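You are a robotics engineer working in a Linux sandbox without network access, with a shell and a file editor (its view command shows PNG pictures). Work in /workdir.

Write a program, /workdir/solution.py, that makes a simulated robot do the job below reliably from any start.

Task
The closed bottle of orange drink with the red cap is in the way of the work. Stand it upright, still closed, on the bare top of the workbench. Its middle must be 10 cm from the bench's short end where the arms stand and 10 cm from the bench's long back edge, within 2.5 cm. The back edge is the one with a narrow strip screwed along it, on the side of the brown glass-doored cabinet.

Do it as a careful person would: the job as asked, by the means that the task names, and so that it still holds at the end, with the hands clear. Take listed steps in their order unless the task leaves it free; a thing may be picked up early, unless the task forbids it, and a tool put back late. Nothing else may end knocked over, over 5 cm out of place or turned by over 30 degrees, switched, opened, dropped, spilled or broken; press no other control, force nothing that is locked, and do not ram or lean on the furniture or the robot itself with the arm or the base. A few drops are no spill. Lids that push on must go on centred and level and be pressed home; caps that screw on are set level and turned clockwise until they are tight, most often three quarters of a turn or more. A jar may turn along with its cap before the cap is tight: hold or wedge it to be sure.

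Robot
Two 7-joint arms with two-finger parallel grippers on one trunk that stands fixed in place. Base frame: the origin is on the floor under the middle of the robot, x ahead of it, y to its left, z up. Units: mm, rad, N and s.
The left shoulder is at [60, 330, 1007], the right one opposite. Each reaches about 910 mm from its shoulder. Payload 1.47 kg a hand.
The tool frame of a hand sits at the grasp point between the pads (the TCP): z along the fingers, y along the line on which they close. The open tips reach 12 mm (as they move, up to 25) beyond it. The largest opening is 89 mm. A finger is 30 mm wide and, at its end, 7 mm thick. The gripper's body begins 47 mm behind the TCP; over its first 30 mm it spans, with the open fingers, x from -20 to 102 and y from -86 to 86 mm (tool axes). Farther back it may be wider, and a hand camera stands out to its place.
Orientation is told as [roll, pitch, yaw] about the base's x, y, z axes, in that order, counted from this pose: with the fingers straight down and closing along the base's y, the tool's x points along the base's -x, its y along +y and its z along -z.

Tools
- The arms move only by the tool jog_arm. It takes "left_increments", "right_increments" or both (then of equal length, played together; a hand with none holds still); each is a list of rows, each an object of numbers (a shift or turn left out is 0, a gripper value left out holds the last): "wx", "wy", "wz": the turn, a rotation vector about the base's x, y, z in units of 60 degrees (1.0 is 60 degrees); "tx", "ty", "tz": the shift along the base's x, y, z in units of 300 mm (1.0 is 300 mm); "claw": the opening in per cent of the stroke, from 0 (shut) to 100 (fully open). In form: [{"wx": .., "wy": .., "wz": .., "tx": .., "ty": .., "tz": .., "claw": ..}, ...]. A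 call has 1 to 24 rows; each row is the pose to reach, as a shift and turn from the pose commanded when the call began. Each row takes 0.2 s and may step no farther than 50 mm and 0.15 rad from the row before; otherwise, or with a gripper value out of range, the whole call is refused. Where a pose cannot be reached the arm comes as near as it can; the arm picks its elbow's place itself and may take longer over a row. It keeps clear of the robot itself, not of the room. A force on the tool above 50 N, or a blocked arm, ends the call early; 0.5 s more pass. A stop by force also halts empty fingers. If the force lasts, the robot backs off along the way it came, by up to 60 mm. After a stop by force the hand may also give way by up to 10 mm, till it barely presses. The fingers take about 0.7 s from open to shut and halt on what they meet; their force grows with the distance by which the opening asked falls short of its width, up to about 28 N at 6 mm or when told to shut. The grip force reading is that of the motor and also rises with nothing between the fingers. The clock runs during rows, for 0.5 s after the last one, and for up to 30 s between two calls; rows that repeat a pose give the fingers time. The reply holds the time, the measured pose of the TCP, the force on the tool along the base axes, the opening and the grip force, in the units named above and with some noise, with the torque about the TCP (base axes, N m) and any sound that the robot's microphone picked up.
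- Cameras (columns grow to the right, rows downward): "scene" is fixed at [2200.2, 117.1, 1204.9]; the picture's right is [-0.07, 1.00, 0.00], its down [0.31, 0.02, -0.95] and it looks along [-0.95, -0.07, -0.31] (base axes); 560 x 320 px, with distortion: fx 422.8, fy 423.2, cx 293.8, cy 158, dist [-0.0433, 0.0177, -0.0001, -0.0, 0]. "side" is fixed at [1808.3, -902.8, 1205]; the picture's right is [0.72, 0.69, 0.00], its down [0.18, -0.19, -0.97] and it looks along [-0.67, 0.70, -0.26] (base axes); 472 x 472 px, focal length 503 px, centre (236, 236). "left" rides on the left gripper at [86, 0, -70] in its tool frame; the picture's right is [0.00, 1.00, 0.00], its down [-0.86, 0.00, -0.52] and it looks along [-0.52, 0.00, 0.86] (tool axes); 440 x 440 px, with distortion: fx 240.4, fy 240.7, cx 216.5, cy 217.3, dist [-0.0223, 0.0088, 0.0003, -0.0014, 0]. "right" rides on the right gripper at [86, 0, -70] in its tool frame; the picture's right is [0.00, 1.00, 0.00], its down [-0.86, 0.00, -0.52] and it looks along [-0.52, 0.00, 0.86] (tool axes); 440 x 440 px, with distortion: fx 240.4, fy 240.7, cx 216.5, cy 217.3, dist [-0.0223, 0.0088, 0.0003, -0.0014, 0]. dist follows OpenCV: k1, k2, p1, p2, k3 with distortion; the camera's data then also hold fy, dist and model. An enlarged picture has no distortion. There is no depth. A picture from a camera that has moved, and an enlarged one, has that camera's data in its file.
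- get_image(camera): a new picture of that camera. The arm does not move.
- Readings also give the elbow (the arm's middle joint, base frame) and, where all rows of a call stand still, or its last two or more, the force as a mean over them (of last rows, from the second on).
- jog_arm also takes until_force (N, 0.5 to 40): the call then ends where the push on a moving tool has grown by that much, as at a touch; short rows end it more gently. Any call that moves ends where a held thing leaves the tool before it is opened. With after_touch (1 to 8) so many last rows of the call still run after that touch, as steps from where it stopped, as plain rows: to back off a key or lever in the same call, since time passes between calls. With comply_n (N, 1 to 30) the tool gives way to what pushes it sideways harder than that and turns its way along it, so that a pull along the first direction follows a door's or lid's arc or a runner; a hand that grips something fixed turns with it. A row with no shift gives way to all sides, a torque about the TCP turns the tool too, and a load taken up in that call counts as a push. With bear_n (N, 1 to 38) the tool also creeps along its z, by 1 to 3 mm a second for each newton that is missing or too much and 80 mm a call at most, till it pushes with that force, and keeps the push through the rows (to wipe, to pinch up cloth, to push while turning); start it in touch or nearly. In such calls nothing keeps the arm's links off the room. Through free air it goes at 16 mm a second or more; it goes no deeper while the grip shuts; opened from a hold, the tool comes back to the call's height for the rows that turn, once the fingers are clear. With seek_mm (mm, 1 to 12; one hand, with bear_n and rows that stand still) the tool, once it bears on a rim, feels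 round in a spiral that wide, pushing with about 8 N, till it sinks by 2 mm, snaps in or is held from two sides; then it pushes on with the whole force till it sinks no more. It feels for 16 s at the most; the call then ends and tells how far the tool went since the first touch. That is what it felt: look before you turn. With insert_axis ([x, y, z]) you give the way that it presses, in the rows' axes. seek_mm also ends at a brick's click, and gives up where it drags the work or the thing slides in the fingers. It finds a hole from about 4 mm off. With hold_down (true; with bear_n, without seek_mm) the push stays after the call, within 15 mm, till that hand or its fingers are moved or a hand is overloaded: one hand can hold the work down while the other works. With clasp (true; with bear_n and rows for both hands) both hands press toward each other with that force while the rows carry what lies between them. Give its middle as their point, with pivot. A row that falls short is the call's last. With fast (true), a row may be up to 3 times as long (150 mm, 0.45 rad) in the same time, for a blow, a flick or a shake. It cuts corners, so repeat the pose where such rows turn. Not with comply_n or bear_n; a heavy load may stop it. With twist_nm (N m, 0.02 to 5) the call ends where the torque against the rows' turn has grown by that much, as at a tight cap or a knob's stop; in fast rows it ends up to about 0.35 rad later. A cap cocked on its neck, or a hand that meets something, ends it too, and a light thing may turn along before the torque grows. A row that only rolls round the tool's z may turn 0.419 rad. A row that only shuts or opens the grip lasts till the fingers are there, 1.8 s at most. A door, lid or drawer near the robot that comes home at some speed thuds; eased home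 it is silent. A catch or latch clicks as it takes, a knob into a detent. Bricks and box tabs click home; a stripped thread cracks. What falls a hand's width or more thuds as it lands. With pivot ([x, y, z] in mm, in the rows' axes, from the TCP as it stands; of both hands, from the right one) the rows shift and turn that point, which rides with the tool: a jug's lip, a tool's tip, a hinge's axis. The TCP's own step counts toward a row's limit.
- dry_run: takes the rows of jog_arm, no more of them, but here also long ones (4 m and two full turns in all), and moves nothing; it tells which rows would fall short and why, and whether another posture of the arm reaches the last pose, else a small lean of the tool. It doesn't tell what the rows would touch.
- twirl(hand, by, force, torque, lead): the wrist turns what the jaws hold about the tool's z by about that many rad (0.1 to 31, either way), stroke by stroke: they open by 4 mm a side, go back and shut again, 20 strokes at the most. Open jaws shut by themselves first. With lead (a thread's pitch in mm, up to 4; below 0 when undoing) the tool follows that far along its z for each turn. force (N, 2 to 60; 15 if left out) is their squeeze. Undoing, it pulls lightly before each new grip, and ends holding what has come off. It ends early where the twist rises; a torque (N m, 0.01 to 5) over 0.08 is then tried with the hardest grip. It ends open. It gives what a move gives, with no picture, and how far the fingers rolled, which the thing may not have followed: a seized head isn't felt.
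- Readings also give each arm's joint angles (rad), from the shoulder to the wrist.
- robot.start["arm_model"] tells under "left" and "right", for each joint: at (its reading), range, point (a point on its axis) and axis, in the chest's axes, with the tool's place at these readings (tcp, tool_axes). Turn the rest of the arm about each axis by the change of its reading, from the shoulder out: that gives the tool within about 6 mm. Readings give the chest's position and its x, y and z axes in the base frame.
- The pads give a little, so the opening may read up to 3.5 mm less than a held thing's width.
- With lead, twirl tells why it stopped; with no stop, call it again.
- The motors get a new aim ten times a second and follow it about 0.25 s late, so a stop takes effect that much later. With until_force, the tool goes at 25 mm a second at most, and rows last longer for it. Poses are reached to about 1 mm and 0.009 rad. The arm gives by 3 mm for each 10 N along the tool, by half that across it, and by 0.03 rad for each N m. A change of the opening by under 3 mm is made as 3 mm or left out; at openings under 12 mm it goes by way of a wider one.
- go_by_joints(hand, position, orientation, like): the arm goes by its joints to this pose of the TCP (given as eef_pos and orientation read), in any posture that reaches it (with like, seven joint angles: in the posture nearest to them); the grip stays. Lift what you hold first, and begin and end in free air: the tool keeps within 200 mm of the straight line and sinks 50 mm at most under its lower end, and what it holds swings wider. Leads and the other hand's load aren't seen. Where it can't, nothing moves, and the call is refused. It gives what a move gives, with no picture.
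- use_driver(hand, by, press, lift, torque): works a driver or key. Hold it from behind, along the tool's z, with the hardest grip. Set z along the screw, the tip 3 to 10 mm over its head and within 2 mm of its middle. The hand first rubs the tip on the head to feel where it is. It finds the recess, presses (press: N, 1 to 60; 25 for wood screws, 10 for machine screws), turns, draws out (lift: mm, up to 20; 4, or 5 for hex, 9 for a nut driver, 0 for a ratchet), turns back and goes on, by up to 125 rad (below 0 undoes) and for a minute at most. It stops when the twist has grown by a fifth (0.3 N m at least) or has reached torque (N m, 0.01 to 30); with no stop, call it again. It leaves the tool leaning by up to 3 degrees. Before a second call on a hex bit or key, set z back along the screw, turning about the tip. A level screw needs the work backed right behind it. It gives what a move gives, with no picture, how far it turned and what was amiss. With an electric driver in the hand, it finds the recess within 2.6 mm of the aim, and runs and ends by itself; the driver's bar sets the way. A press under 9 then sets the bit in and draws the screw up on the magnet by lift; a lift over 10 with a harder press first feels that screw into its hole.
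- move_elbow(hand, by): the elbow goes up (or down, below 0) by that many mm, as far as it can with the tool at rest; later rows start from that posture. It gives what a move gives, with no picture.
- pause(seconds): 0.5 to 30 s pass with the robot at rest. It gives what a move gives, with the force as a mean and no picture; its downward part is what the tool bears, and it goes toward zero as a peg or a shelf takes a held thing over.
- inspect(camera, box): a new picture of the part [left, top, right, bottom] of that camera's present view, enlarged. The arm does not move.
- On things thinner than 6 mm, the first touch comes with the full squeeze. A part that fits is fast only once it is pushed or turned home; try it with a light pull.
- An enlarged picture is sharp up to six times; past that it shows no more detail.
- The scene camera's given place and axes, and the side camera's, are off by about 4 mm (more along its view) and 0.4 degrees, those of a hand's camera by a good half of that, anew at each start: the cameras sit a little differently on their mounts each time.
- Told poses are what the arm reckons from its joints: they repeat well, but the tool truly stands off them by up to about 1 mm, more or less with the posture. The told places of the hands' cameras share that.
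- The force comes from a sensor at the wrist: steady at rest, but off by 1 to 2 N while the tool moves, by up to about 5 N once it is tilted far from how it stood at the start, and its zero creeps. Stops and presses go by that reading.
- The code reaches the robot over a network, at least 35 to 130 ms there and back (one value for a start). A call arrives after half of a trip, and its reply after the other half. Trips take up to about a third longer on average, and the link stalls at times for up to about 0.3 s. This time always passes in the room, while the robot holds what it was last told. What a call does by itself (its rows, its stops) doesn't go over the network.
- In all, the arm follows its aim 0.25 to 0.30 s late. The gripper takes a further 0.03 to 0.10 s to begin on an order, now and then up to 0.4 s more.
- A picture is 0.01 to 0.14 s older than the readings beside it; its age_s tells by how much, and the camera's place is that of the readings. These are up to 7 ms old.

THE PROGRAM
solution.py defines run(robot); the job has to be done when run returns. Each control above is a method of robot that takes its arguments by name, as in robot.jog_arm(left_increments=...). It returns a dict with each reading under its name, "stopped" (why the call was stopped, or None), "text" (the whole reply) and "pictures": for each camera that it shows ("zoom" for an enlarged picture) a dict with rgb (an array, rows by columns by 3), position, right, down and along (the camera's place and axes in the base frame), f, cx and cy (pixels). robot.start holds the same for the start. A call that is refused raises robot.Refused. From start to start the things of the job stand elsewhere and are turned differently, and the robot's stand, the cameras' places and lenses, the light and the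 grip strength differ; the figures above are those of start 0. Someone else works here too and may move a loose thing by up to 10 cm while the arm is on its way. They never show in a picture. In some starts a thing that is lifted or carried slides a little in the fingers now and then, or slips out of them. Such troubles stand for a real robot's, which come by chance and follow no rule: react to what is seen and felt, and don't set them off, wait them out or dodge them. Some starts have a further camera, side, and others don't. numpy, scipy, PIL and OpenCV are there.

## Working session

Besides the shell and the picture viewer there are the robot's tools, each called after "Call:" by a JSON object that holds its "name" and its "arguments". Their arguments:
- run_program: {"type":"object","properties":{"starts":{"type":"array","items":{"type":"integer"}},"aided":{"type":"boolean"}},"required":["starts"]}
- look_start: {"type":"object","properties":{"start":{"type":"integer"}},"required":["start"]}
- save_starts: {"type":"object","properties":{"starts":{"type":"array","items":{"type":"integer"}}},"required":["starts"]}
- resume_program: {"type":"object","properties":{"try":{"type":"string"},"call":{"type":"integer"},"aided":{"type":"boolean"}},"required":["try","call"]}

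Start 0 reads:
clock: 0.0
left_eef_pos: [417.7, 199.7, 1064.4]
left_orientation: [0.002, 0.002, 0.002]
left_force: [0.0, 0.0, 0.0]
left_ft_torque: [0.0, 0.0, 0.0]
left_opening: 88.8
left_finger_force: 0.1
left_joint angles: [1.253, -0.471, -0.717, 2.086, -0.307, 1.433, -2.503]
left_elbow: [61.8, 434.1, 1286.0]
right_eef_pos: [405.5, -222.9, 1026.7]
right_orientation: [0.0, -0.002, 0.002]
right_force: [0.0, 0.0, 0.0]
right_ft_torque: [0.0, 0.0, 0.0]
right_opening: 88.8
right_finger_force: 0.0
right_joint angles: [1.126, -0.531, -0.667, 2.246, -0.328, 1.339, -2.536]
right_elbow: [41.1, -446.1, 1281.1]
chest position: [0.1, 0.2, 1007.0]
chest axes: [[1.0, 0.0004, 0.0], [-0.0004, 1.0, 0.0], [0.0, 0.0, 1.0]]
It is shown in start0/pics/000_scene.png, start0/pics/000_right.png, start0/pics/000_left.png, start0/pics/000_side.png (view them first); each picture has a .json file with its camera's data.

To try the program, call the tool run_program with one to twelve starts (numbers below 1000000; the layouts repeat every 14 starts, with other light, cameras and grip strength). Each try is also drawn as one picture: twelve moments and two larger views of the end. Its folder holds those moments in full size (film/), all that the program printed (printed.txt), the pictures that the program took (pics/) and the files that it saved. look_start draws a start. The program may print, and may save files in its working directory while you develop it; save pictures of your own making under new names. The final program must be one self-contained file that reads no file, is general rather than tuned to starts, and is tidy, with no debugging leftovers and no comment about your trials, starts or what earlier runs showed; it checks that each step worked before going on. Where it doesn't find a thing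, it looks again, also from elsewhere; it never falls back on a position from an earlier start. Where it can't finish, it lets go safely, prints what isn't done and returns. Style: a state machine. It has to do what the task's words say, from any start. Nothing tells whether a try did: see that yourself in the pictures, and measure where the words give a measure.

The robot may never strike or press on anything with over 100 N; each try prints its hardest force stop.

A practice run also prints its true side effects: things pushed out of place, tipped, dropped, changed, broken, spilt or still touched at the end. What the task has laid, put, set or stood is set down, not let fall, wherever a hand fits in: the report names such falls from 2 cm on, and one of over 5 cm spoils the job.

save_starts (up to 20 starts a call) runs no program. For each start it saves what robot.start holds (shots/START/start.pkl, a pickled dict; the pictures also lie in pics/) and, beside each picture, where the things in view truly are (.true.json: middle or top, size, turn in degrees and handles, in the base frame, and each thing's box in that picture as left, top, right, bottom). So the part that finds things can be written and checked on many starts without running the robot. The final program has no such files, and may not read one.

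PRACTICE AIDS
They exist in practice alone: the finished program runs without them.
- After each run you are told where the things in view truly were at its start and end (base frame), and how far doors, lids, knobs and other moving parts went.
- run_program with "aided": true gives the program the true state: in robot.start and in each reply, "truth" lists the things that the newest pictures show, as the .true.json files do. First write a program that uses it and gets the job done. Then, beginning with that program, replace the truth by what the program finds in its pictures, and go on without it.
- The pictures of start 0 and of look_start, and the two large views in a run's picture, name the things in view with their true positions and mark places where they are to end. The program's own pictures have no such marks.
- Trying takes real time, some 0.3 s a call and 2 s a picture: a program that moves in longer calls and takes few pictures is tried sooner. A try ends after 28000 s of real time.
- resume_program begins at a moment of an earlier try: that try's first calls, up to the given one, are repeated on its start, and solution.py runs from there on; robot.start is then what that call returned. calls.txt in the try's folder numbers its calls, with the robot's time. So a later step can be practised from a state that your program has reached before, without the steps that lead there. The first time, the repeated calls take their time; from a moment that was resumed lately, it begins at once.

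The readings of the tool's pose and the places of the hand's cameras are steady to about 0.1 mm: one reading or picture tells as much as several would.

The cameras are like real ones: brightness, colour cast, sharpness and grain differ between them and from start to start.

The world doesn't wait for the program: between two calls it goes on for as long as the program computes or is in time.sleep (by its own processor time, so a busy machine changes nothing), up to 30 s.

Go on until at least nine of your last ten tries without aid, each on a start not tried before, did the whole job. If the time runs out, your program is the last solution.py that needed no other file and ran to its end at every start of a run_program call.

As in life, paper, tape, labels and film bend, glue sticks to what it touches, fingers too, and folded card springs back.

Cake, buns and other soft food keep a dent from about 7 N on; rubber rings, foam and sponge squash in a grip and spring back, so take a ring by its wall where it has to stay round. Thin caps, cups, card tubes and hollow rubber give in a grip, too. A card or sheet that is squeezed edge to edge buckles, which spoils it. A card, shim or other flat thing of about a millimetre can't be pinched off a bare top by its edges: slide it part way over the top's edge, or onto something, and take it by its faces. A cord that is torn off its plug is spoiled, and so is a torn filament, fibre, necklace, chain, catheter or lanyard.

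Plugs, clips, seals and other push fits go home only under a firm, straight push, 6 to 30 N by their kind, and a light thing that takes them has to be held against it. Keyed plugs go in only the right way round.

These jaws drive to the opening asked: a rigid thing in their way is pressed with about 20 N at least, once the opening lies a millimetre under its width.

```bash
cd /workdir; ls -laR . | head -60; for f in start0/pics/*.json; do echo $f; cat $f; echo; done
```

```text
.:
total 16
drwxr-xr-x  4 agent agent 4096 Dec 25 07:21 .
drwxr-xr-x 22 root  root  4096 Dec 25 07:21 ..
drwxr-xr-x  2 agent agent 4096 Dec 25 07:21 pics
drwxr-xr-x  3 agent agent 4096 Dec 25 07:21 start0

./pics:
total 8
drwxr-xr-x 2 agent agent 4096 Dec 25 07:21 .
drwxr-xr-x 4 agent agent 4096 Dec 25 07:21 ..

./start0:
total 12
drwxr-xr-x 3 agent agent 4096 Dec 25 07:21 .
drwxr-xr-x 4 agent agent 4096 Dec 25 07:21 ..
drwxr-xr-x 2 agent agent 4096 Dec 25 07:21 pics

./start0/pics:
total 1100
drwxr-xr-x 2 agent agent   4096 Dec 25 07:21 .
drwxr-xr-x 3 agent agent   4096 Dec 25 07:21 ..
-rw-r--r-- 1 agent agent    271 Jan  1  1970 000_left.json
-rw-r--r-- 1 agent agent 291039 Jan  1  1970 000_left.png
-rw-r--r-- 1 agent agent    273 Jan  1  1970 000_right.json
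-rw-r--r-- 1 agent agent 277443 Jan  1  1970 000_right.png
-rw-r--r-- 1 agent agent    274 Jan  1  1970 000_scene.json
-rw-r--r-- 1 agent agent 230397 Jan  1  1970 000_scene.png
-rw-r--r-- 1 agent agent    197 Jan  1  1970 000_side.json
-rw-r--r-- 1 agent agent 293379 Jan  1  1970 000_side.png
start0/pics/000_left.json
{"position": [332.7, 199.9, 1135.1], "right": [-0.002, 1.0, 0.0018], "down": [0.8559, 0.0008, 0.5172], "along": [0.5172, 0.0026, -0.8559], "f": 240.4, "cx": 216.5, "cy": 217.3, "fy": 240.7, "dist": [-0.0223, 0.0088, 0.0003, -0.0014, 0], "model": "radial", "age_s": 0.041}
start0/pics/000_right.json
{"position": [319.3, -223.4, 1097.0], "right": [-0.0025, 1.0, 0.0004], "down": [0.8548, 0.0019, 0.5189], "along": [0.5189, 0.0017, -0.8548], "f": 240.4, "cx": 216.5, "cy": 217.3, "fy": 240.7, "dist": [-0.0223, 0.0088, 0.0003, -0.0014, 0], "model": "radial", "age_s": 0.015}
start0/pics/000_scene.json
{"position": [2200.2, 117.1, 1204.9], "right": [-0.0703, 0.9975, 0.0], "down": [0.3078, 0.0217, -0.9512], "along": [-0.9488, -0.0668, -0.3086], "f": 422.8, "cx": 293.8, "cy": 158.0, "fy": 423.2, "dist": [-0.0433, 0.0177, -0.0001, -0.0, 0], "model": "radial", "age_s": 0.026}
start0/pics/000_side.json
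{"position": [1808.3, -902.8, 1205.0], "right": [0.7239, 0.6899, 0.0], "down": [0.1789, -0.1877, -0.9658], "along": [-0.6663, 0.6992, -0.2593], "f": 503.3, "cx": 236.0, "cy": 236.0, "age_s": 0.041}
```

View /workdir/start0/pics/000_scene.png

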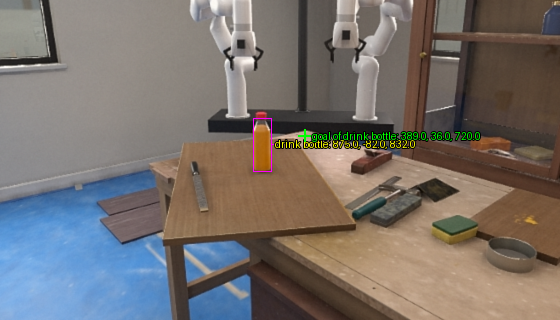

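View /workdir/start0/pics/000_right.png

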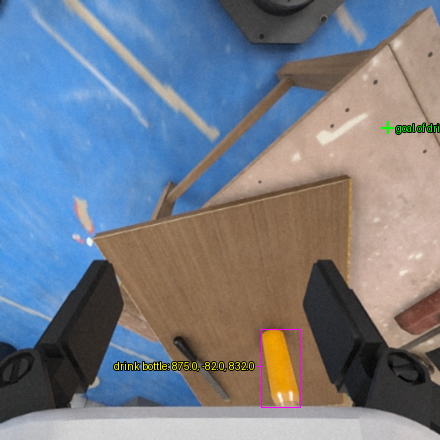

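View /workdir/start0/pics/000_left.png

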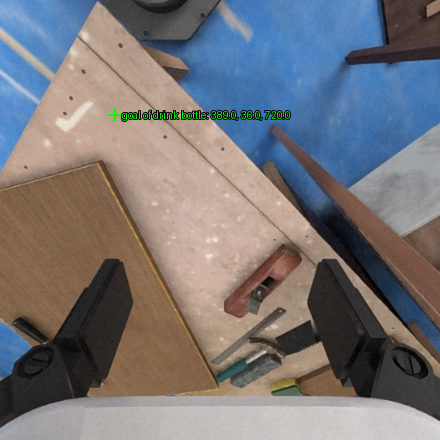

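View /workdir/start0/pics/000_side.png

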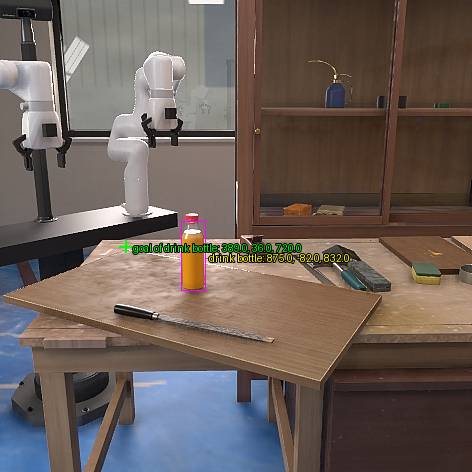

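Call:
{"name": "save_starts", "arguments": {"starts": [0,1,2,3,4,5,6,7,8,9,10,11,12,13]}}

```text
shots/0: start.pkl, pics/000_scene.true.json, pics/000_right.true.json, pics/000_left.true.json, pics/000_side.true.json
shots/1: start.pkl, pics/000_scene.true.json, pics/000_right.true.json, pics/000_left.true.json, pics/000_side.true.json
shots/2: start.pkl, pics/000_scene.true.json, pics/000_right.true.json, pics/000_left.true.json, pics/000_side.true.json
shots/3: start.pkl, pics/000_scene.true.json, pics/000_right.true.json, pics/000_left.true.json, pics/000_side.true.json
shots/4: start.pkl, pics/000_scene.true.json, pics/000_right.true.json, pics/000_left.true.json, pics/000_side.true.json
shots/5: start.pkl, pics/000_scene.true.json, pics/000_right.true.json, pics/000_left.true.json, pics/000_side.true.json
shots/6: start.pkl, pics/000_scene.true.json, pics/000_right.true.json, pics/000_left.true.json, pics/000_side.true.json
shots/7: start.pkl, pics/000_scene.true.json, pics/000_right.true.json, pics/000_left.true.json, pics/000_side.true.json
shots/8: start.pkl, pics/000_scene.true.json, pics/000_right.true.json, pics/000_left.true.json, pics/000_side.true.json
shots/9: start.pkl, pics/000_scene.true.json, pics/000_right.true.json, pics/000_left.true.json, pics/000_side.true.json
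shots/10: start.pkl, pics/000_scene.true.json, pics/000_right.true.json, pics/000_left.true.json, pics/000_side.true.json
shots/11: start.pkl, pics/000_scene.true.json, pics/000_right.true.json, pics/000_left.true.json, pics/000_side.true.json
shots/12: start.pkl, pics/000_scene.true.json, pics/000_right.true.json, pics/000_left.true.json, pics/000_side.true.json
shots/13: start.pkl, pics/000_scene.true.json, pics/000_right.true.json, pics/000_left.true.json, pics/000_side.true.json
```

Call:
{"name": "look_start", "arguments": {"start": 1}}

```text
clock: 0.0
left_eef_pos: [447.4, 118.9, 979.7]
left_orientation: [0.0, 0.0, 0.002]
left_force: [0.0, 0.0, 0.0]
left_ft_torque: [0.0, 0.0, 0.0]
left_opening: 88.9
left_finger_force: 0.2
left_joint angles: [0.595, -0.101, -0.093, 2.115, -0.01, 1.127, -2.634]
left_elbow: [81.1, 321.0, 1304.0]
right_eef_pos: [418.1, -332.7, 1072.6]
right_orientation: [-0.002, -0.004, 0.002]
right_force: [0.0, 0.0, 0.0]
right_ft_torque: [0.0, 0.0, 0.0]
right_opening: 88.9
right_finger_force: 0.1
right_joint angles: [1.161, -0.71, -0.815, 2.11, -0.497, 1.564, -2.656]
right_elbow: [29.9, -494.8, 1253.0]
chest position: [-0.1, 0.2, 1006.8]
chest axes: [[1.0, 0.0004, 0.0], [-0.0004, 1.0, 0.0], [0.0, 0.0, 1.0]]
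pictures: runs/002_start1/pics/000_scene.png, runs/002_start1/pics/000_right.png, runs/002_start1/pics/000_left.png, runs/002_start1/pics/000_side.png
```

```bash
cd /workdir; ls shots/0 shots/0/pics; for f in shots/0/pics/*.true.json; do echo $f; cat $f; echo; done; python3 -c "
import pickle
d=pickle.load(open('shots/0/start.pkl','rb'))
for k,v in d.items():
    if k=='pictures':
        for c,p in v.items(): print(c,{a:(b if a!='rgb' else b.shape) for a,b in p.items()})
    else: print(k,repr(v))
"; python3 -c "import cv2,scipy,numpy,sys;print(cv2.__version__,scipy.__version__,numpy.__version__,sys.version)"; nproc; free -g
```

```text
shots/0:
pics
start.pkl

shots/0/pics:
000_left.json
000_left.png
000_left.true.json
000_right.json
000_right.png
000_right.true.json
000_scene.json
000_scene.png
000_scene.true.json
000_side.json
000_side.png
000_side.true.json
shots/0/pics/000_left.true.json
{"time_s": 0.0, "things": [{"name": "drink bottle", "centre": [875.0, -82.0, 832.0], "size": [58.0, 58.0, 188.0], "yaw": -66.0, "tilt": 0, "foot_top_z": [738.0, 926.0]}, {"name": "near bench end", "top": [841.0, 78.0, 720.0], "size": [740.0, 860.0], "yaw": -45.0}]}
shots/0/pics/000_right.true.json
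{"time_s": 0.0, "things": [{"name": "drink bottle", "centre": [875.0, -82.0, 832.0], "size": [58.0, 58.0, 188.0], "yaw": -66.0, "tilt": 0, "foot_top_z": [738.0, 926.0], "box": [261, 329, 300, 407]}, {"name": "near bench end", "top": [841.0, 78.0, 720.0], "size": [740.0, 860.0], "yaw": -45.0}]}
shots/0/pics/000_scene.true.json
{"time_s": 0.0, "things": [{"name": "drink bottle", "centre": [875.0, -82.0, 832.0], "size": [58.0, 58.0, 188.0], "yaw": -66.0, "tilt": 0, "foot_top_z": [738.0, 926.0], "box": [253, 118, 271, 171]}, {"name": "near bench end", "top": [841.0, 78.0, 720.0], "size": [740.0, 860.0], "yaw": -45.0}]}
shots/0/pics/000_side.true.json
{"time_s": 0.0, "things": [{"name": "drink bottle", "centre": [875.0, -82.0, 832.0], "size": [58.0, 58.0, 188.0], "yaw": -66.0, "tilt": 0, "foot_top_z": [738.0, 926.0], "box": [181, 221, 205, 290]}, {"name": "near bench end", "top": [841.0, 78.0, 720.0], "size": [740.0, 860.0], "yaw": -45.0}]}
stopped None
text 'clock: 0.0\nleft_eef_pos: [417.7, 199.7, 1064.4]\nleft_orientation: [0.002, 0.002, 0.002]\nleft_force: [0.0, 0.0, 0.0]\nleft_ft_torque: [0.0, 0.0, 0.0]\nleft_opening: 88.8\nleft_finger_force: 0.1\nleft_joint angles: [1.253, -0.471, -0.717, 2.086, -0.307, 1.433, -2.503]\nleft_elbow: [61.8, 434.1, 1286.0]\nright_eef_pos: [405.5, -222.9, 1026.7]\nright_orientation: [0.0, -0.002, 0.002]\nright_force: [0.0, 0.0, 0.0]\nright_ft_torque: [0.0, 0.0, 0.0]\nright_opening: 88.8\nright_finger_force: 0.0\nright_joint angles: [1.126, -0.531, -0.667, 2.246, -0.328, 1.339, -2.536]\nright_elbow: [41.1, -446.1, 1281.1]\nchest position: [0.1, 0.2, 1007.0]\nchest axes: [[1.0, 0.0004, 0.0], [-0.0004, 1.0, 0.0], [0.0, 0.0, 1.0]]'
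clock 0.0
left_eef_pos [417.7, 199.7, 1064.4]
left_orientation [0.002, 0.002, 0.002]
left_force [0.0, 0.0, 0.0]
left_ft_torque [0.0, 0.0, 0.0]
left_opening 88.8
left_finger_force 0.1
left_joint angles [1.253, -0.471, -0.717, 2.086, -0.307, 1.433, -2.503]
left_elbow [61.8, 434.1, 1286.0]
right_eef_pos [405.5, -222.9, 1026.7]
right_orientation [0.0, -0.002, 0.002]
right_force [0.0, 0.0, 0.0]
right_ft_torque [0.0, 0.0, 0.0]
right_opening 88.8
right_finger_force 0.0
right_joint angles [1.126, -0.531, -0.667, 2.246, -0.328, 1.339, -2.536]
right_elbow [41.1, -446.1, 1281.1]
chest position [0.1, 0.2, 1007.0]
chest axes [[1.0, 0.0004, 0.0], [-0.0004, 1.0, 0.0], [0.0, 0.0, 1.0]]
scene {'position': array([2200.2,  117.1, 1204.9]), 'right': array([-0.0703,  0.9975,  0.    ]), 'down': array([ 0.3078,  0.0217, -0.9512]), 'along': array([-0.9488, -0.0668, -0.3086]), 'f': 422.8, 'cx': 293.8, 'cy': 158.0, 'fy': 423.2, 'dist': array([-0.0433,  0.0177, -0.0001, -0.    ,  0.    ]), 'model': 'radial', 'age_s': 0.026, 'rgb': (320, 560, 3)}
right {'position': array([ 319.3, -223.4, 1097. ]), 'right': array([-2.5e-03,  1.0e+00,  4.0e-04]), 'down': array([0.8548, 0.0019, 0.5189]), 'along': array([ 0.5189,  0.0017, -0.8548]), 'f': 240.4, 'cx': 216.5, 'cy': 217.3, 'fy': 240.7, 'dist': array([-0.0223,  0.0088,  0.0003, -0.0014,  0.    ]), 'model': 'radial', 'age_s': 0.015, 'rgb': (440, 440, 3)}
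left {'position': array([ 332.7,  199.9, 1135.1]), 'right': array([-0.002 ,  1.    ,  0.0018]), 'down': array([8.559e-01, 8.000e-04, 5.172e-01]), 'along': array([ 0.5172,  0.0026, -0.8559]), 'f': 240.4, 'cx': 216.5, 'cy': 217.3, 'fy': 240.7, 'dist': array([-0.0223,  0.0088,  0.0003, -0.0014,  0.    ]), 'model': 'radial', 'age_s': 0.041, 'rgb': (440, 440, 3)}
side {'position': array([1808.3, -902.8, 1205. ]), 'right': array([0.7239, 0.6899, 0.    ]), 'down': array([ 0.1789, -0.1877, -0.9658]), 'along': array([-0.6663,  0.6992, -0.2593]), 'f': 503.3, 'cx': 236.0, 'cy': 236.0, 'age_s': 0.041, 'rgb': (472, 472, 3)}
arm_model {'left': {'at': [1.25332, -0.47176, -0.71681, 2.0848, -0.30648, 1.43204, -2.5035], 'range': [[-3.05433, 3.05433], [-2.02458, 2.05949], [-3.05433, 3.05433], [-0.05236, 3.15905], [-3.05433, 3.05433], [-1.65806, 3.10669], [-3.05433, 3.05433]], 'point': [[60.0, 330.0, 0.0], [60.0, 330.0, 0.0], [18.4, 456.5, 261.0], [62.2, 433.8, 279.0], [356.9, 244.6, 304.3], [356.9, 244.6, 304.3], [417.9, 199.4, 207.2]], 'axis': [[0.0, 0.0, -1.0], [0.9501, 0.3121, 0.0], [0.1418, -0.4318, -0.8908], [0.5337, 0.7912, -0.2986], [-0.7957, 0.5894, 0.1396], [0.5952, 0.8035, 0.0003], [0.0009, -0.001, 1.0]], 'slides': [False, False, False, False, False, False, False], 'tcp': [417.8, 199.6, 57.4], 'tool_axes': [[-1.0, -0.0005, 0.0009], [-0.0005, 1.0, 0.001], [-0.0009, 0.001, -1.0]]}, 'right': {'at': [1.12539, -0.53041, -0.66689, 2.24641, -0.32795, 1.33849, -2.53614], 'range': [[-3.05433, 3.05433], [-2.02458, 2.05949], [-3.05433, 3.05433], [-0.05236, 3.15905], [-3.05433, 3.05433], [-1.65806, 3.10669], [-3.05433, 3.05433]], 'point': [[60.0, -330.0, 0.0], [60.0, -330.0, 0.0], [-3.9, -463.8, 252.7], [40.8, -445.6, 273.6], [342.7, -266.5, 266.5], [342.7, -266.5, 266.5], [405.3, -223.1, 169.6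]], 'axis': [[0.0, 0.0, 1.0], [-0.9024, 0.4308, 0.0], [-0.2179, -0.4565, 0.8626], [-0.4792, 0.82, 0.3129], [0.7997, 0.5548, -0.2293], [-0.5701, 0.8215, -0.0006], [0.0011, 0.0, -1.0]], 'slides': [False, False, False, False, False, False, False], 'tcp': [405.4, -223.1, 19.8], 'tool_axes': [[-1.0, -0.0013, -0.0011], [-0.0013, 1.0, 0.0], [0.0011, 0.0, -1.0]]}}
4.12.0 1.16.1 2.3.5 3.13.15 (main, Aug  5 2026, 12:25:43) [GCC 15.3.0]
2
               total        used        free      shared  buff/cache   available
Mem:               3           0           3           0           0           3
Swap:              0           0           0
```

```bash
cd /workdir; mkdir -p tmp; cat > tmp/mont.py <<'E'
import sys, cv2, numpy as np
def mont(files, out, cols, scale=1.0, labels=None):
    ims=[cv2.imread(f) if isinstance(f,str) else f for f in files]
    ims=[cv2.resize(i,None,fx=scale,fy=scale,interpolation=cv2.INTER_AREA if scale<1 else cv2.INTER_CUBIC) for i in ims]
    h=max(i.shape[0] for i in ims); w=max(i.shape[1] for i in ims)
    rows=(len(ims)+cols-1)//cols
    M=np.zeros((rows*h,cols*w,3),np.uint8)
    for k,i in enumerate(ims):
        i=i.copy()
        if labels: cv2.putText(i,str(labels[k]),(4,18),0,0.6,(0,255,255),2)
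        M[(k//cols)*h:(k//cols)*h+i.shape[0],(k%cols)*w:(k%cols)*w+i.shape[1]]=i
    cv2.imwrite(out,M)
E
python3 -c "
import sys; sys.path.insert(0,'tmp')
from mont import mont
for c,n in (('scene',3),('left',4),('right',4),('side',4)):
    mont([f'shots/{s}/pics/000_{c}.png' for s in range(14)],f'tmp/m_{c}.png',n,1.0,list(range(14)))
"
```

```text
(no output)
```

View /workdir/tmp/m_scene.png

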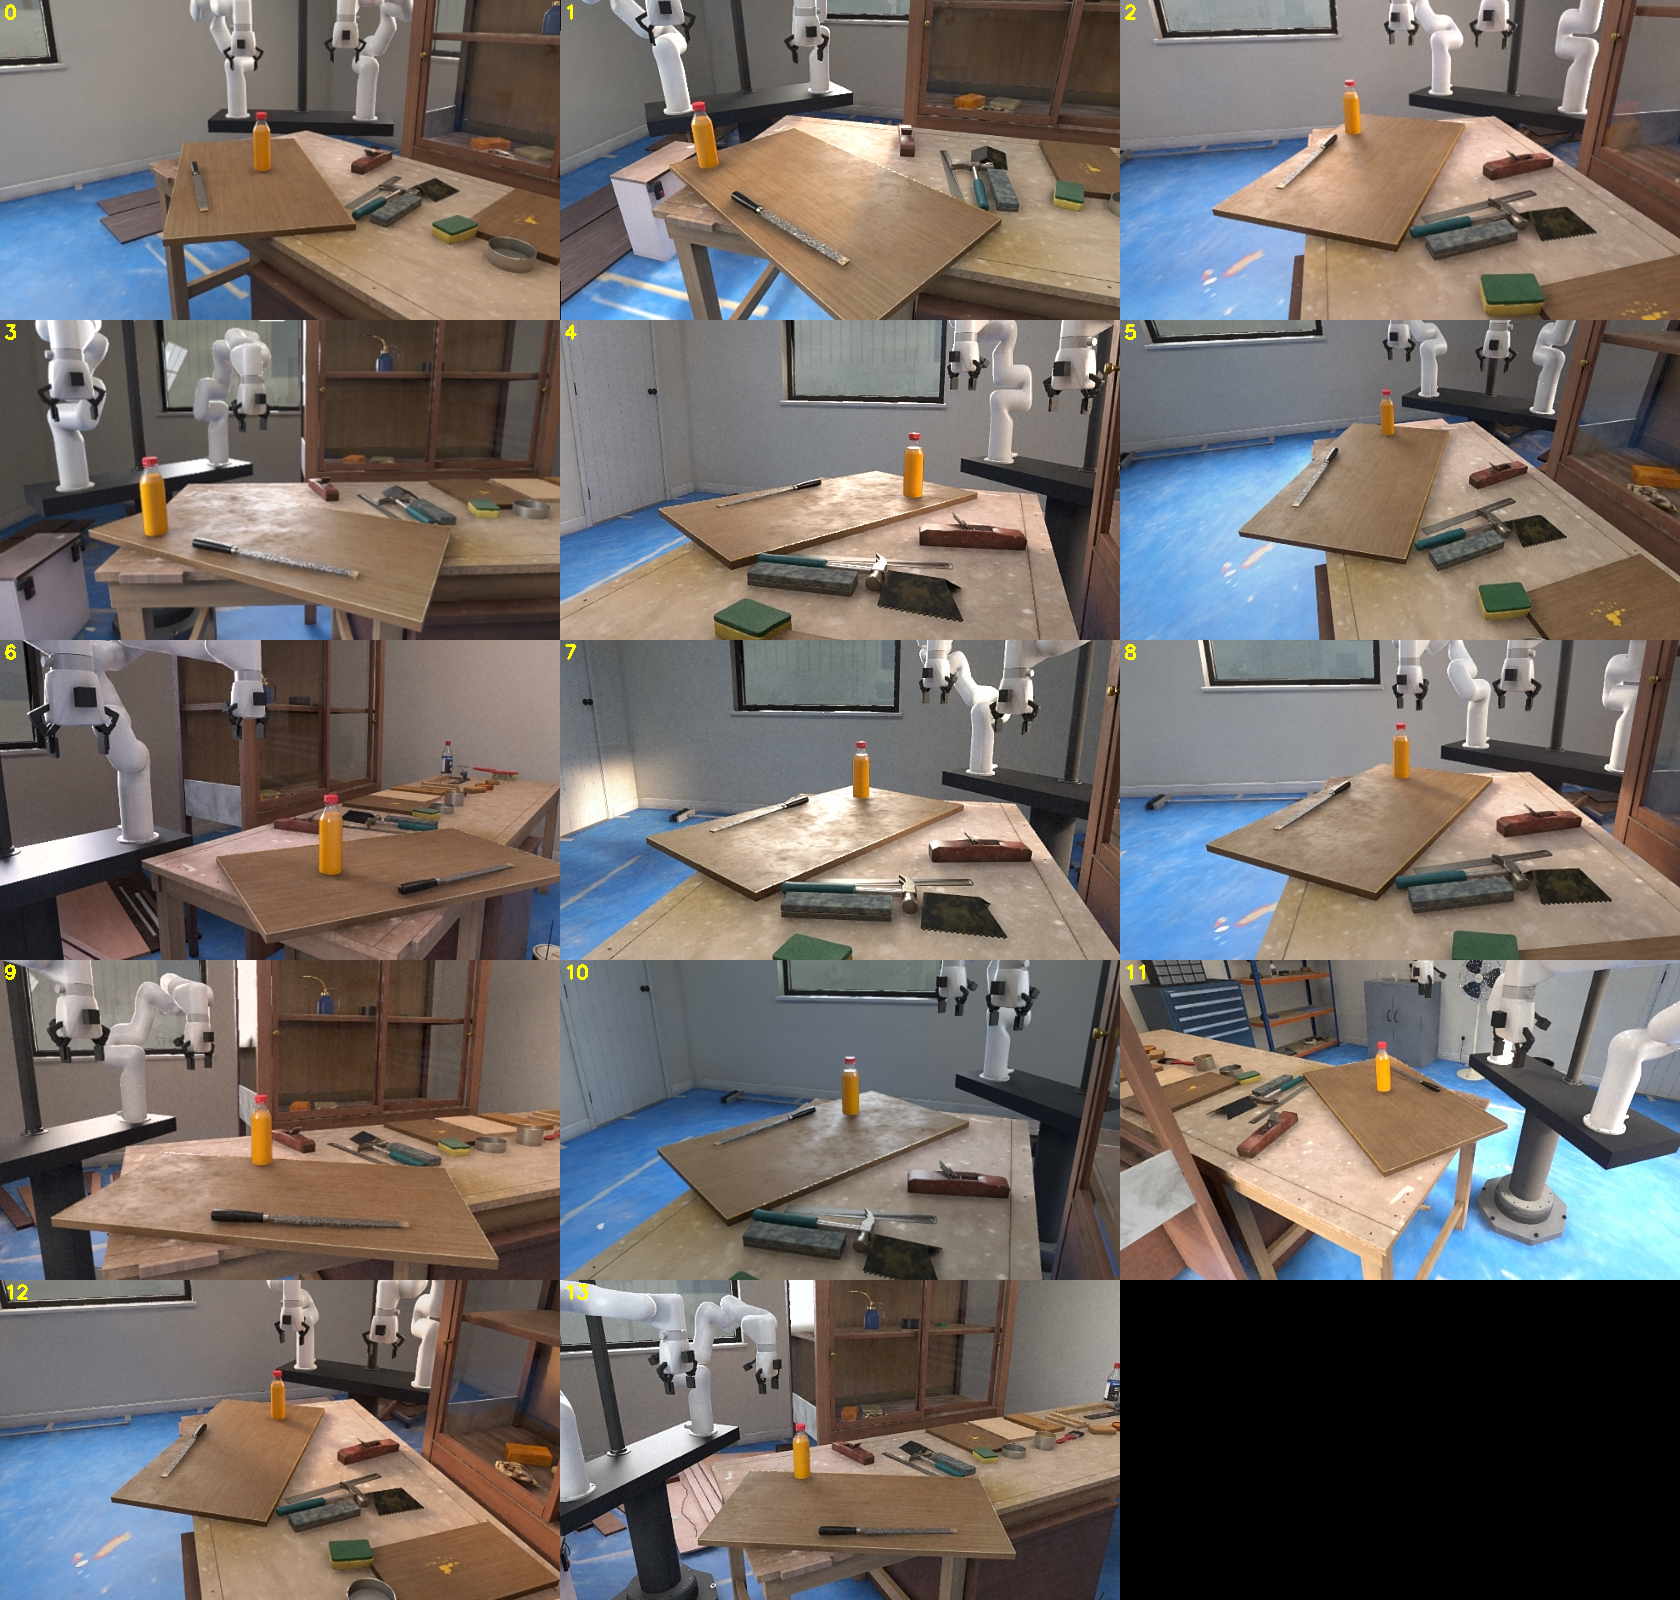

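View /workdir/tmp/m_left.png

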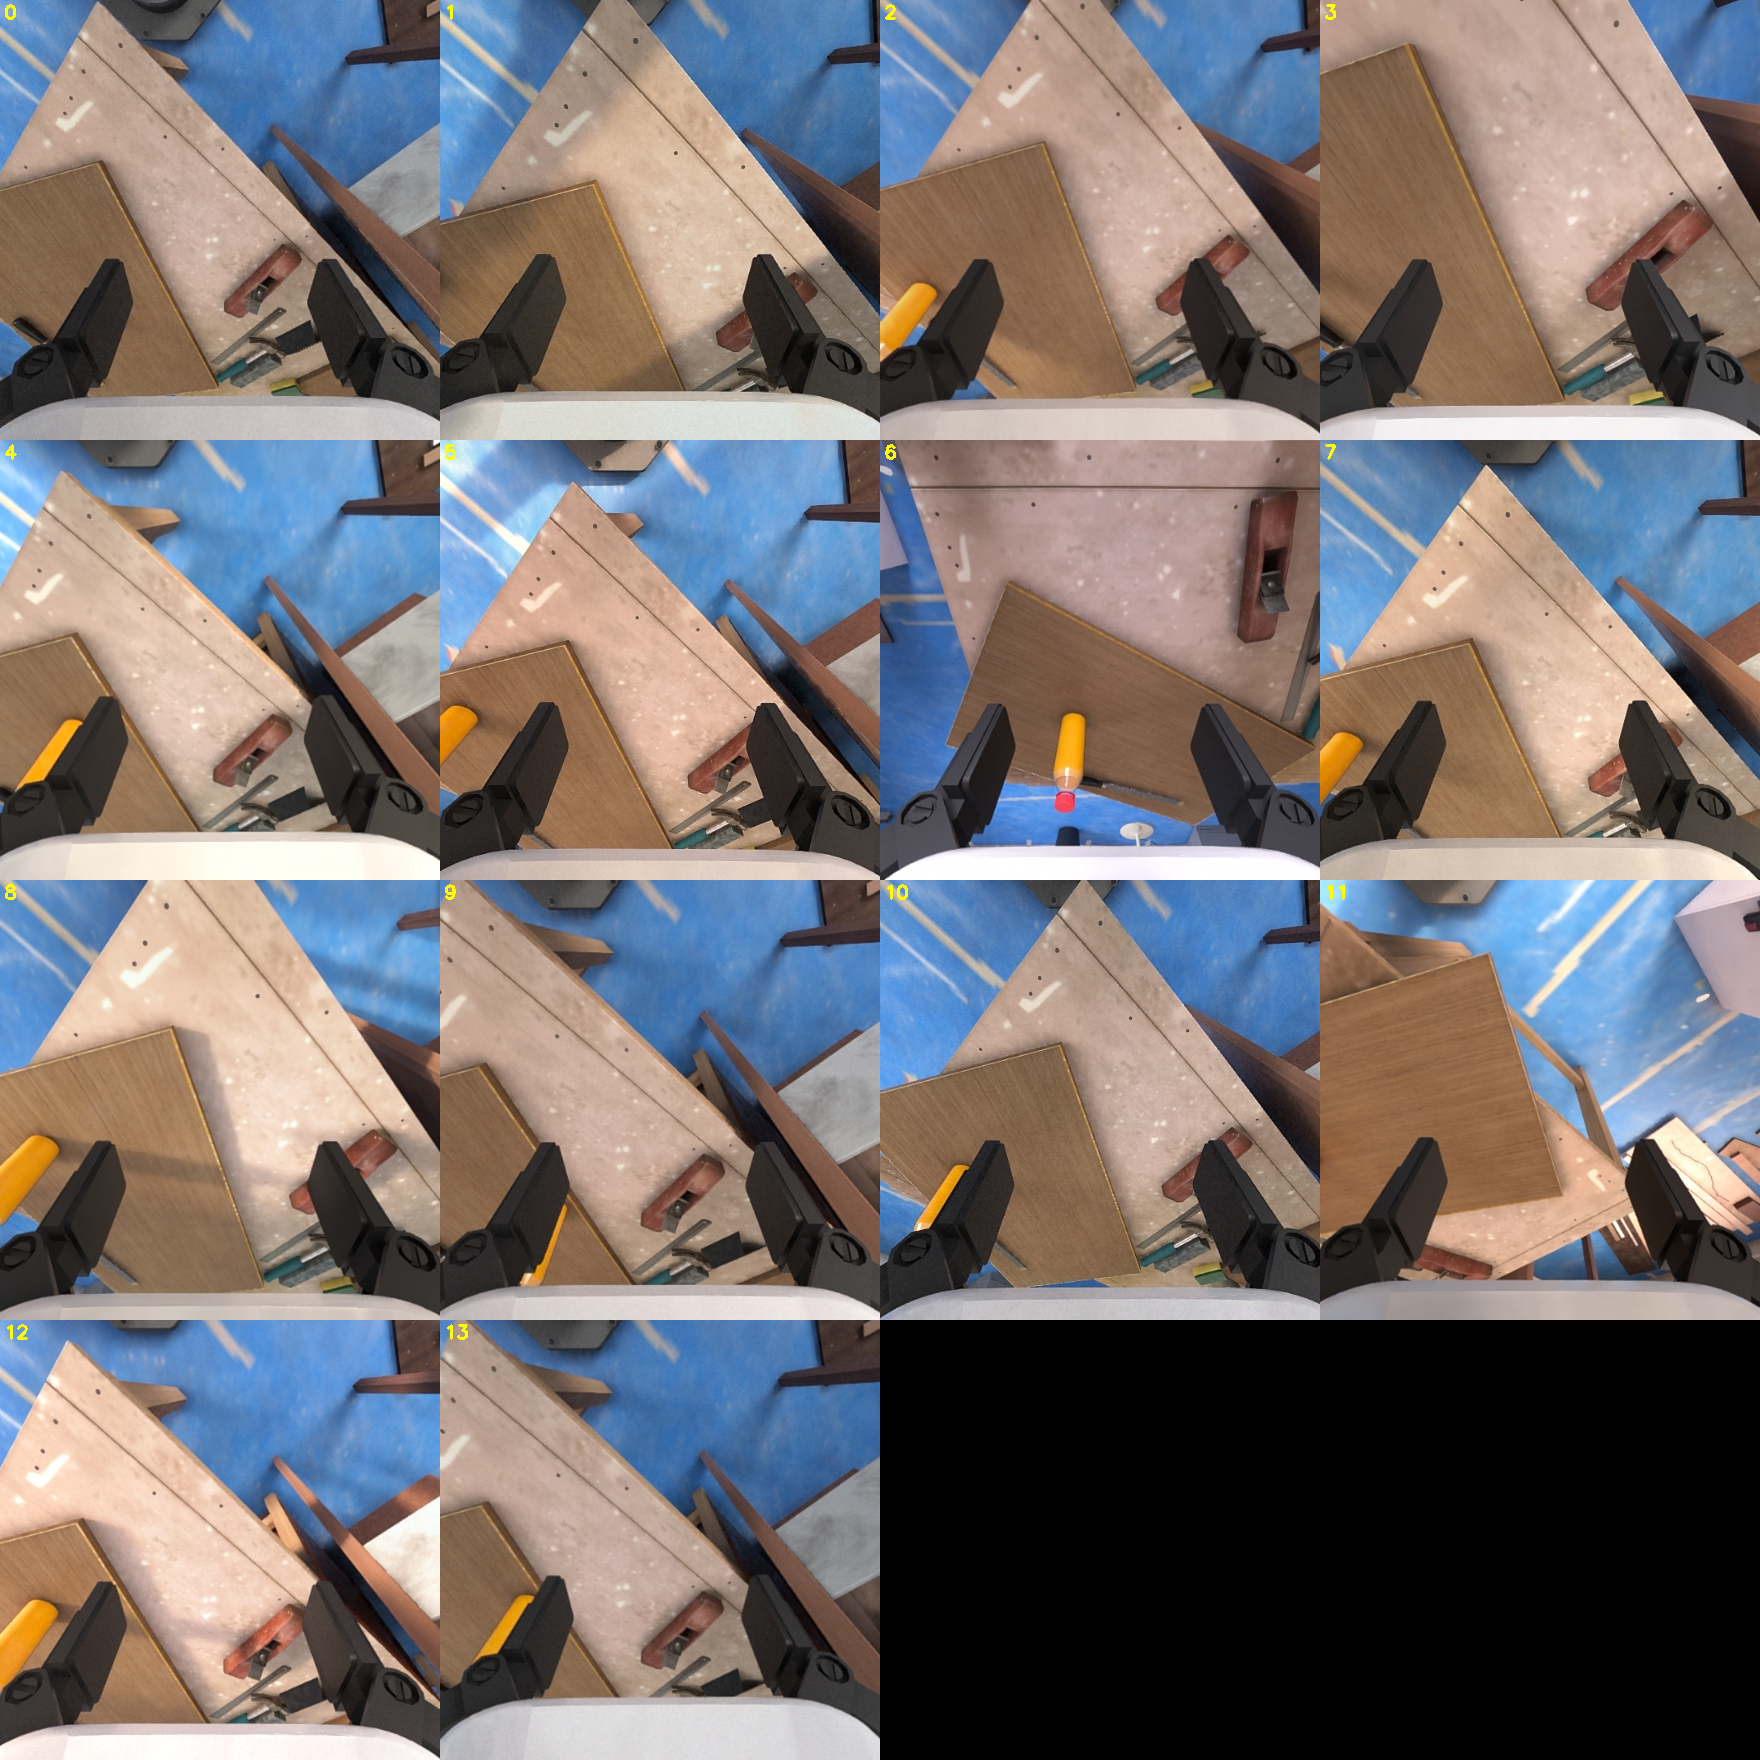

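```bash
cd /workdir; python3 -c "
import pickle,json
for s in range(14):
    d=pickle.load(open(f'shots/{s}/start.pkl','rb'))
    t=json.load(open(f'shots/{s}/pics/000_scene.true.json'))['things']
    print(s,[{k:v for k,v in x.items() if k!='box'} for x in t]); print('    ',d['left_eef_pos'],d['right_eef_pos'],d['pictures']['scene']['position'],d['pictures']['side']['position'],d['chest position'])
"
```

```text
0 [{'name': 'drink bottle', 'centre': [875.0, -82.0, 832.0], 'size': [58.0, 58.0, 188.0], 'yaw': -66.0, 'tilt': 0, 'foot_top_z': [738.0, 926.0]}, {'name': 'near bench end', 'top': [841.0, 78.0, 720.0], 'size': [740.0, 860.0], 'yaw': -45.0}]
     [417.7, 199.7, 1064.4] [405.5, -222.9, 1026.7] [2200.2  117.1 1204.9] [1808.3 -902.8 1205. ] [0.1, 0.2, 1007.0]
1 [{'name': 'drink bottle', 'centre': [678.0, -307.0, 832.0], 'size': [58.0, 58.0, 188.0], 'yaw': 161.0, 'tilt': 0, 'foot_top_z': [738.0, 926.0]}, {'name': 'near bench end', 'top': [877.0, 113.0, 720.0], 'size': [740.0, 860.0], 'yaw': -45.0}, {'name': 'bottle cap', 'centre': [678.0, -307.0, 922.0], 'size': [33.0, 33.0, 14.0], 'yaw': 161.0, 'tilt': 0, 'foot_top_z': [915.0, 929.0]}]
     [447.4, 118.9, 979.7] [418.1, -332.7, 1072.6] [1761.4 -403.9 1222.7] [1812.   447.3 1222.6] [-0.1, 0.2, 1006.8]
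2 [{'name': 'drink bottle', 'centre': [787.0, -309.0, 832.0], 'size': [58.0, 58.0, 188.0], 'yaw': 34.0, 'tilt': 0, 'foot_top_z': [738.0, 926.0]}, {'name': 'near bench end', 'top': [841.0, 78.0, 720.0], 'size': [740.0, 860.0], 'yaw': -45.0}, {'name': 'bottle cap', 'centre': [787.0, -309.0, 922.0], 'size': [33.0, 33.0, 14.0], 'yaw': 34.0, 'tilt': 0, 'foot_top_z': [915.0, 929.0]}]
     [456.9, 75.0, 1042.6] [410.5, -341.0, 1027.8] [1739.1  545.9 1172.8] [1703.9 1146.5 1255.9] [0.0, -0.1, 1007.1]
3 [{'name': 'drink bottle', 'centre': [728.0, -336.0, 832.0], 'size': [58.0, 58.0, 188.0], 'yaw': 104.0, 'tilt': 0, 'foot_top_z': [738.0, 926.0]}, {'name': 'near bench end', 'top': [841.0, 78.0, 720.0], 'size': [740.0, 860.0], 'yaw': -45.0}, {'name': 'bottle cap', 'centre': [728.0, -336.0, 922.0], 'size': [33.0, 33.0, 14.0], 'yaw': 104.0, 'tilt': 0, 'foot_top_z': [915.0, 929.0]}, {'name': 'wooden hand plane', 'centre': [752.0, 299.0, 755.0], 'size': [230.0, 48.0, 71.0], 'yaw': -33.0, 'tilt': 0, 'foot_top_z': [720.0, 791.0]}]
     [573.3, 121.8, 964.4] [425.5, -400.8, 1022.7] [1567.4 -723.9 1073.5] [1442.6  832.7 1367.4] [0.1, -0.0, 1007.1]
4 [{'name': 'drink bottle', 'centre': [742.0, 11.0, 832.0], 'size': [58.0, 58.0, 188.0], 'yaw': -46.0, 'tilt': 0, 'foot_top_z': [738.0, 926.0]}, {'name': 'near bench end', 'top': [912.0, 148.0, 720.0], 'size': [740.0, 860.0], 'yaw': -45.0}, {'name': 'bottle cap', 'centre': [742.0, 11.0, 922.0], 'size': [33.0, 33.0, 14.0], 'yaw': -46.0, 'tilt': 0, 'foot_top_z': [915.0, 929.0]}]
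     [450.6, 296.3, 1011.2] [438.4, -146.6, 1065.8] [1441.4 1057.  1069.1] [1458.5 -756.2 1143.5] [-0.1, 0.0, 1007.1]
5 [{'name': 'drink bottle', 'centre': [690.0, -234.0, 832.0], 'size': [58.0, 58.0, 188.0], 'yaw': -124.0, 'tilt': 0, 'foot_top_z': [738.0, 926.0]}, {'name': 'near bench end', 'top': [912.0, 78.0, 720.0], 'size': [740.0, 860.0], 'yaw': -45.0}, {'name': 'bottle cap', 'centre': [690.0, -234.0, 922.0], 'size': [33.0, 33.0, 14.0], 'yaw': -124.0, 'tilt': 0, 'foot_top_z': [915.0, 929.0]}]
     [440.0, 142.6, 1006.5] [427.4, -319.9, 1012.2] [1801.2  480.3 1281.6] [ 1536.3 -1658.9  1293.5] [0.1, 0.0, 1006.9]
6 [{'name': 'drink bottle', 'centre': [696.0, 469.0, 832.0], 'size': [58.0, 58.0, 188.0], 'yaw': 33.0, 'tilt': 0, 'foot_top_z': [738.0, 926.0]}, {'name': 'near bench end', 'top': [590.0, 700.0, 720.0], 'size': [740.0, 860.0], 'yaw': 0.0}, {'name': 'bottle cap', 'centre': [696.0, 469.0, 922.0], 'size': [33.0, 33.0, 14.0], 'yaw': 33.0, 'tilt': 0, 'foot_top_z': [915.0, 929.0]}, {'name': 'wooden hand plane', 'centre': [371.0, 793.0, 755.0], 'size': [230.0, 48.0, 71.0], 'yaw': 12.0, 'tilt': 0, 'foot_top_z': [720.0, 791.0]}]
     [372.4, 524.6, 1067.6] [390.6, 26.9, 1051.8] [1229.6 -338.5 1105.3] [2016.2  373.6 1166.3] [-0.2, 0.1, 1007.1]
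7 [{'name': 'drink bottle', 'centre': [753.0, -276.0, 832.0], 'size': [58.0, 58.0, 188.0], 'yaw': 140.0, 'tilt': 0, 'foot_top_z': [738.0, 926.0]}, {'name': 'near bench end', 'top': [912.0, 78.0, 720.0], 'size': [740.0, 860.0], 'yaw': -45.0}, {'name': 'bottle cap', 'centre': [753.0, -276.0, 922.0], 'size': [33.0, 33.0, 14.0], 'yaw': 140.0, 'tilt': 0, 'foot_top_z': [915.0, 929.0]}]
     [452.9, 91.8, 985.0] [398.5, -296.1, 1063.2] [1574.7  884.6 1094. ] [ 1416.2 -1298.2  1152.4] [-0.1, 0.2, 1007.1]
8 [{'name': 'drink bottle', 'centre': [676.0, -257.0, 832.0], 'size': [58.0, 58.0, 188.0], 'yaw': 78.0, 'tilt': 0, 'foot_top_z': [738.0, 926.0]}, {'name': 'near bench end', 'top': [841.0, 78.0, 720.0], 'size': [740.0, 860.0], 'yaw': -45.0}, {'name': 'bottle cap', 'centre': [676.0, -257.0, 922.0], 'size': [33.0, 33.0, 14.0], 'yaw': 78.0, 'tilt': 0, 'foot_top_z': [915.0, 929.0]}]
     [459.3, 55.9, 995.3] [517.3, -356.1, 968.7] [1685.7  666.6 1149.6] [2174.7  326.  1227.1] [0.1, -0.1, 1007.1]
9 [{'name': 'drink bottle', 'centre': [822.0, 70.0, 832.0], 'size': [58.0, 58.0, 188.0], 'yaw': -93.0, 'tilt': 0, 'foot_top_z': [738.0, 926.0]}, {'name': 'near bench end', 'top': [877.0, 113.0, 720.0], 'size': [740.0, 860.0], 'yaw': -45.0}, {'name': 'wooden hand plane', 'centre': [788.0, 334.0, 755.0], 'size': [230.0, 48.0, 71.0], 'yaw': -33.0, 'tilt': 0, 'foot_top_z': [720.0, 791.0]}, {'name': 'bottle cap', 'centre': [822.0, 70.0, 922.0], 'size': [33.0, 33.0, 14.0], 'yaw': -93.0, 'tilt': 0, 'foot_top_z': [915.0, 929.0]}]
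     [445.8, 287.2, 986.1] [431.9, -165.1, 1037.5] [1353.9 -848.8 1089.3] [1892.1  239.9 1100.3] [0.1, -0.0, 1006.9]
10 [{'name': 'drink bottle', 'centre': [803.0, -215.0, 832.0], 'size': [58.0, 58.0, 188.0], 'yaw': 53.0, 'tilt': 0, 'foot_top_z': [738.0, 926.0]}, {'name': 'near bench end', 'top': [877.0, 113.0, 720.0], 'size': [740.0, 860.0], 'yaw': -45.0}, {'name': 'bottle cap', 'centre': [803.0, -215.0, 922.0], 'size': [33.0, 33.0, 14.0], 'yaw': 53.0, 'tilt': 0, 'foot_top_z': [915.0, 929.0]}]
     [452.7, 93.7, 1053.1] [404.0, -225.5, 1054.1] [1368.9 1014.7 1229.7] [1852.9  -86.7 1229.6] [-0.1, -0.2, 1007.1]
11 [{'name': 'drink bottle', 'centre': [699.0, -154.0, 832.0], 'size': [58.0, 58.0, 188.0], 'yaw': 128.0, 'tilt': 0, 'foot_top_z': [738.0, 926.0]}, {'name': 'near bench end', 'top': [891.0, -28.0, 720.0], 'size': [740.0, 860.0], 'yaw': -135.0}]
     [448.6, 289.0, 995.6] [395.9, -547.7, 1043.1] [ 912.7  950.4 1252.2] [ 2634.5 -1315.4  1685.2] [-0.0, 0.0, 1007.0]
12 [{'name': 'drink bottle', 'centre': [753.0, -90.0, 832.0], 'size': [58.0, 58.0, 188.0], 'yaw': 22.0, 'tilt': 0, 'foot_top_z': [738.0, 926.0]}, {'name': 'near bench end', 'top': [947.0, 114.0, 720.0], 'size': [740.0, 860.0], 'yaw': -45.0}, {'name': 'bottle cap', 'centre': [753.0, -90.0, 922.0], 'size': [33.0, 33.0, 14.0], 'yaw': 22.0, 'tilt': 0, 'foot_top_z': [915.0, 929.0]}]
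     [491.4, 236.0, 981.5] [468.7, -185.4, 981.0] [2100.2  737.4 1396.1] [1364.1 -852.9 1198.5] [0.1, 0.0, 1007.0]
13 [{'name': 'drink bottle', 'centre': [702.0, 48.0, 832.0], 'size': [58.0, 58.0, 188.0], 'yaw': -141.0, 'tilt': 0, 'foot_top_z': [738.0, 926.0]}, {'name': 'near bench end', 'top': [877.0, 113.0, 720.0], 'size': [740.0, 860.0], 'yaw': -45.0}, {'name': 'bottle cap', 'centre': [702.0, 48.0, 922.0], 'size': [33.0, 33.0, 14.0], 'yaw': -141.0, 'tilt': 0, 'foot_top_z': [915.0, 929.0]}, {'name': 'wooden hand plane', 'centre': [788.0, 334.0, 755.0], 'size': [230.0, 48.0, 71.0], 'yaw': -33.0, 'tilt': 0, 'foot_top_z': [720.0, 791.0]}]
     [446.8, 286.7, 987.0] [371.2, -125.8, 1070.3] [ 1323.2 -1188.8  1354. ] [1789.4  491.5 1245.3] [0.0, -0.0, 1007.1]
```

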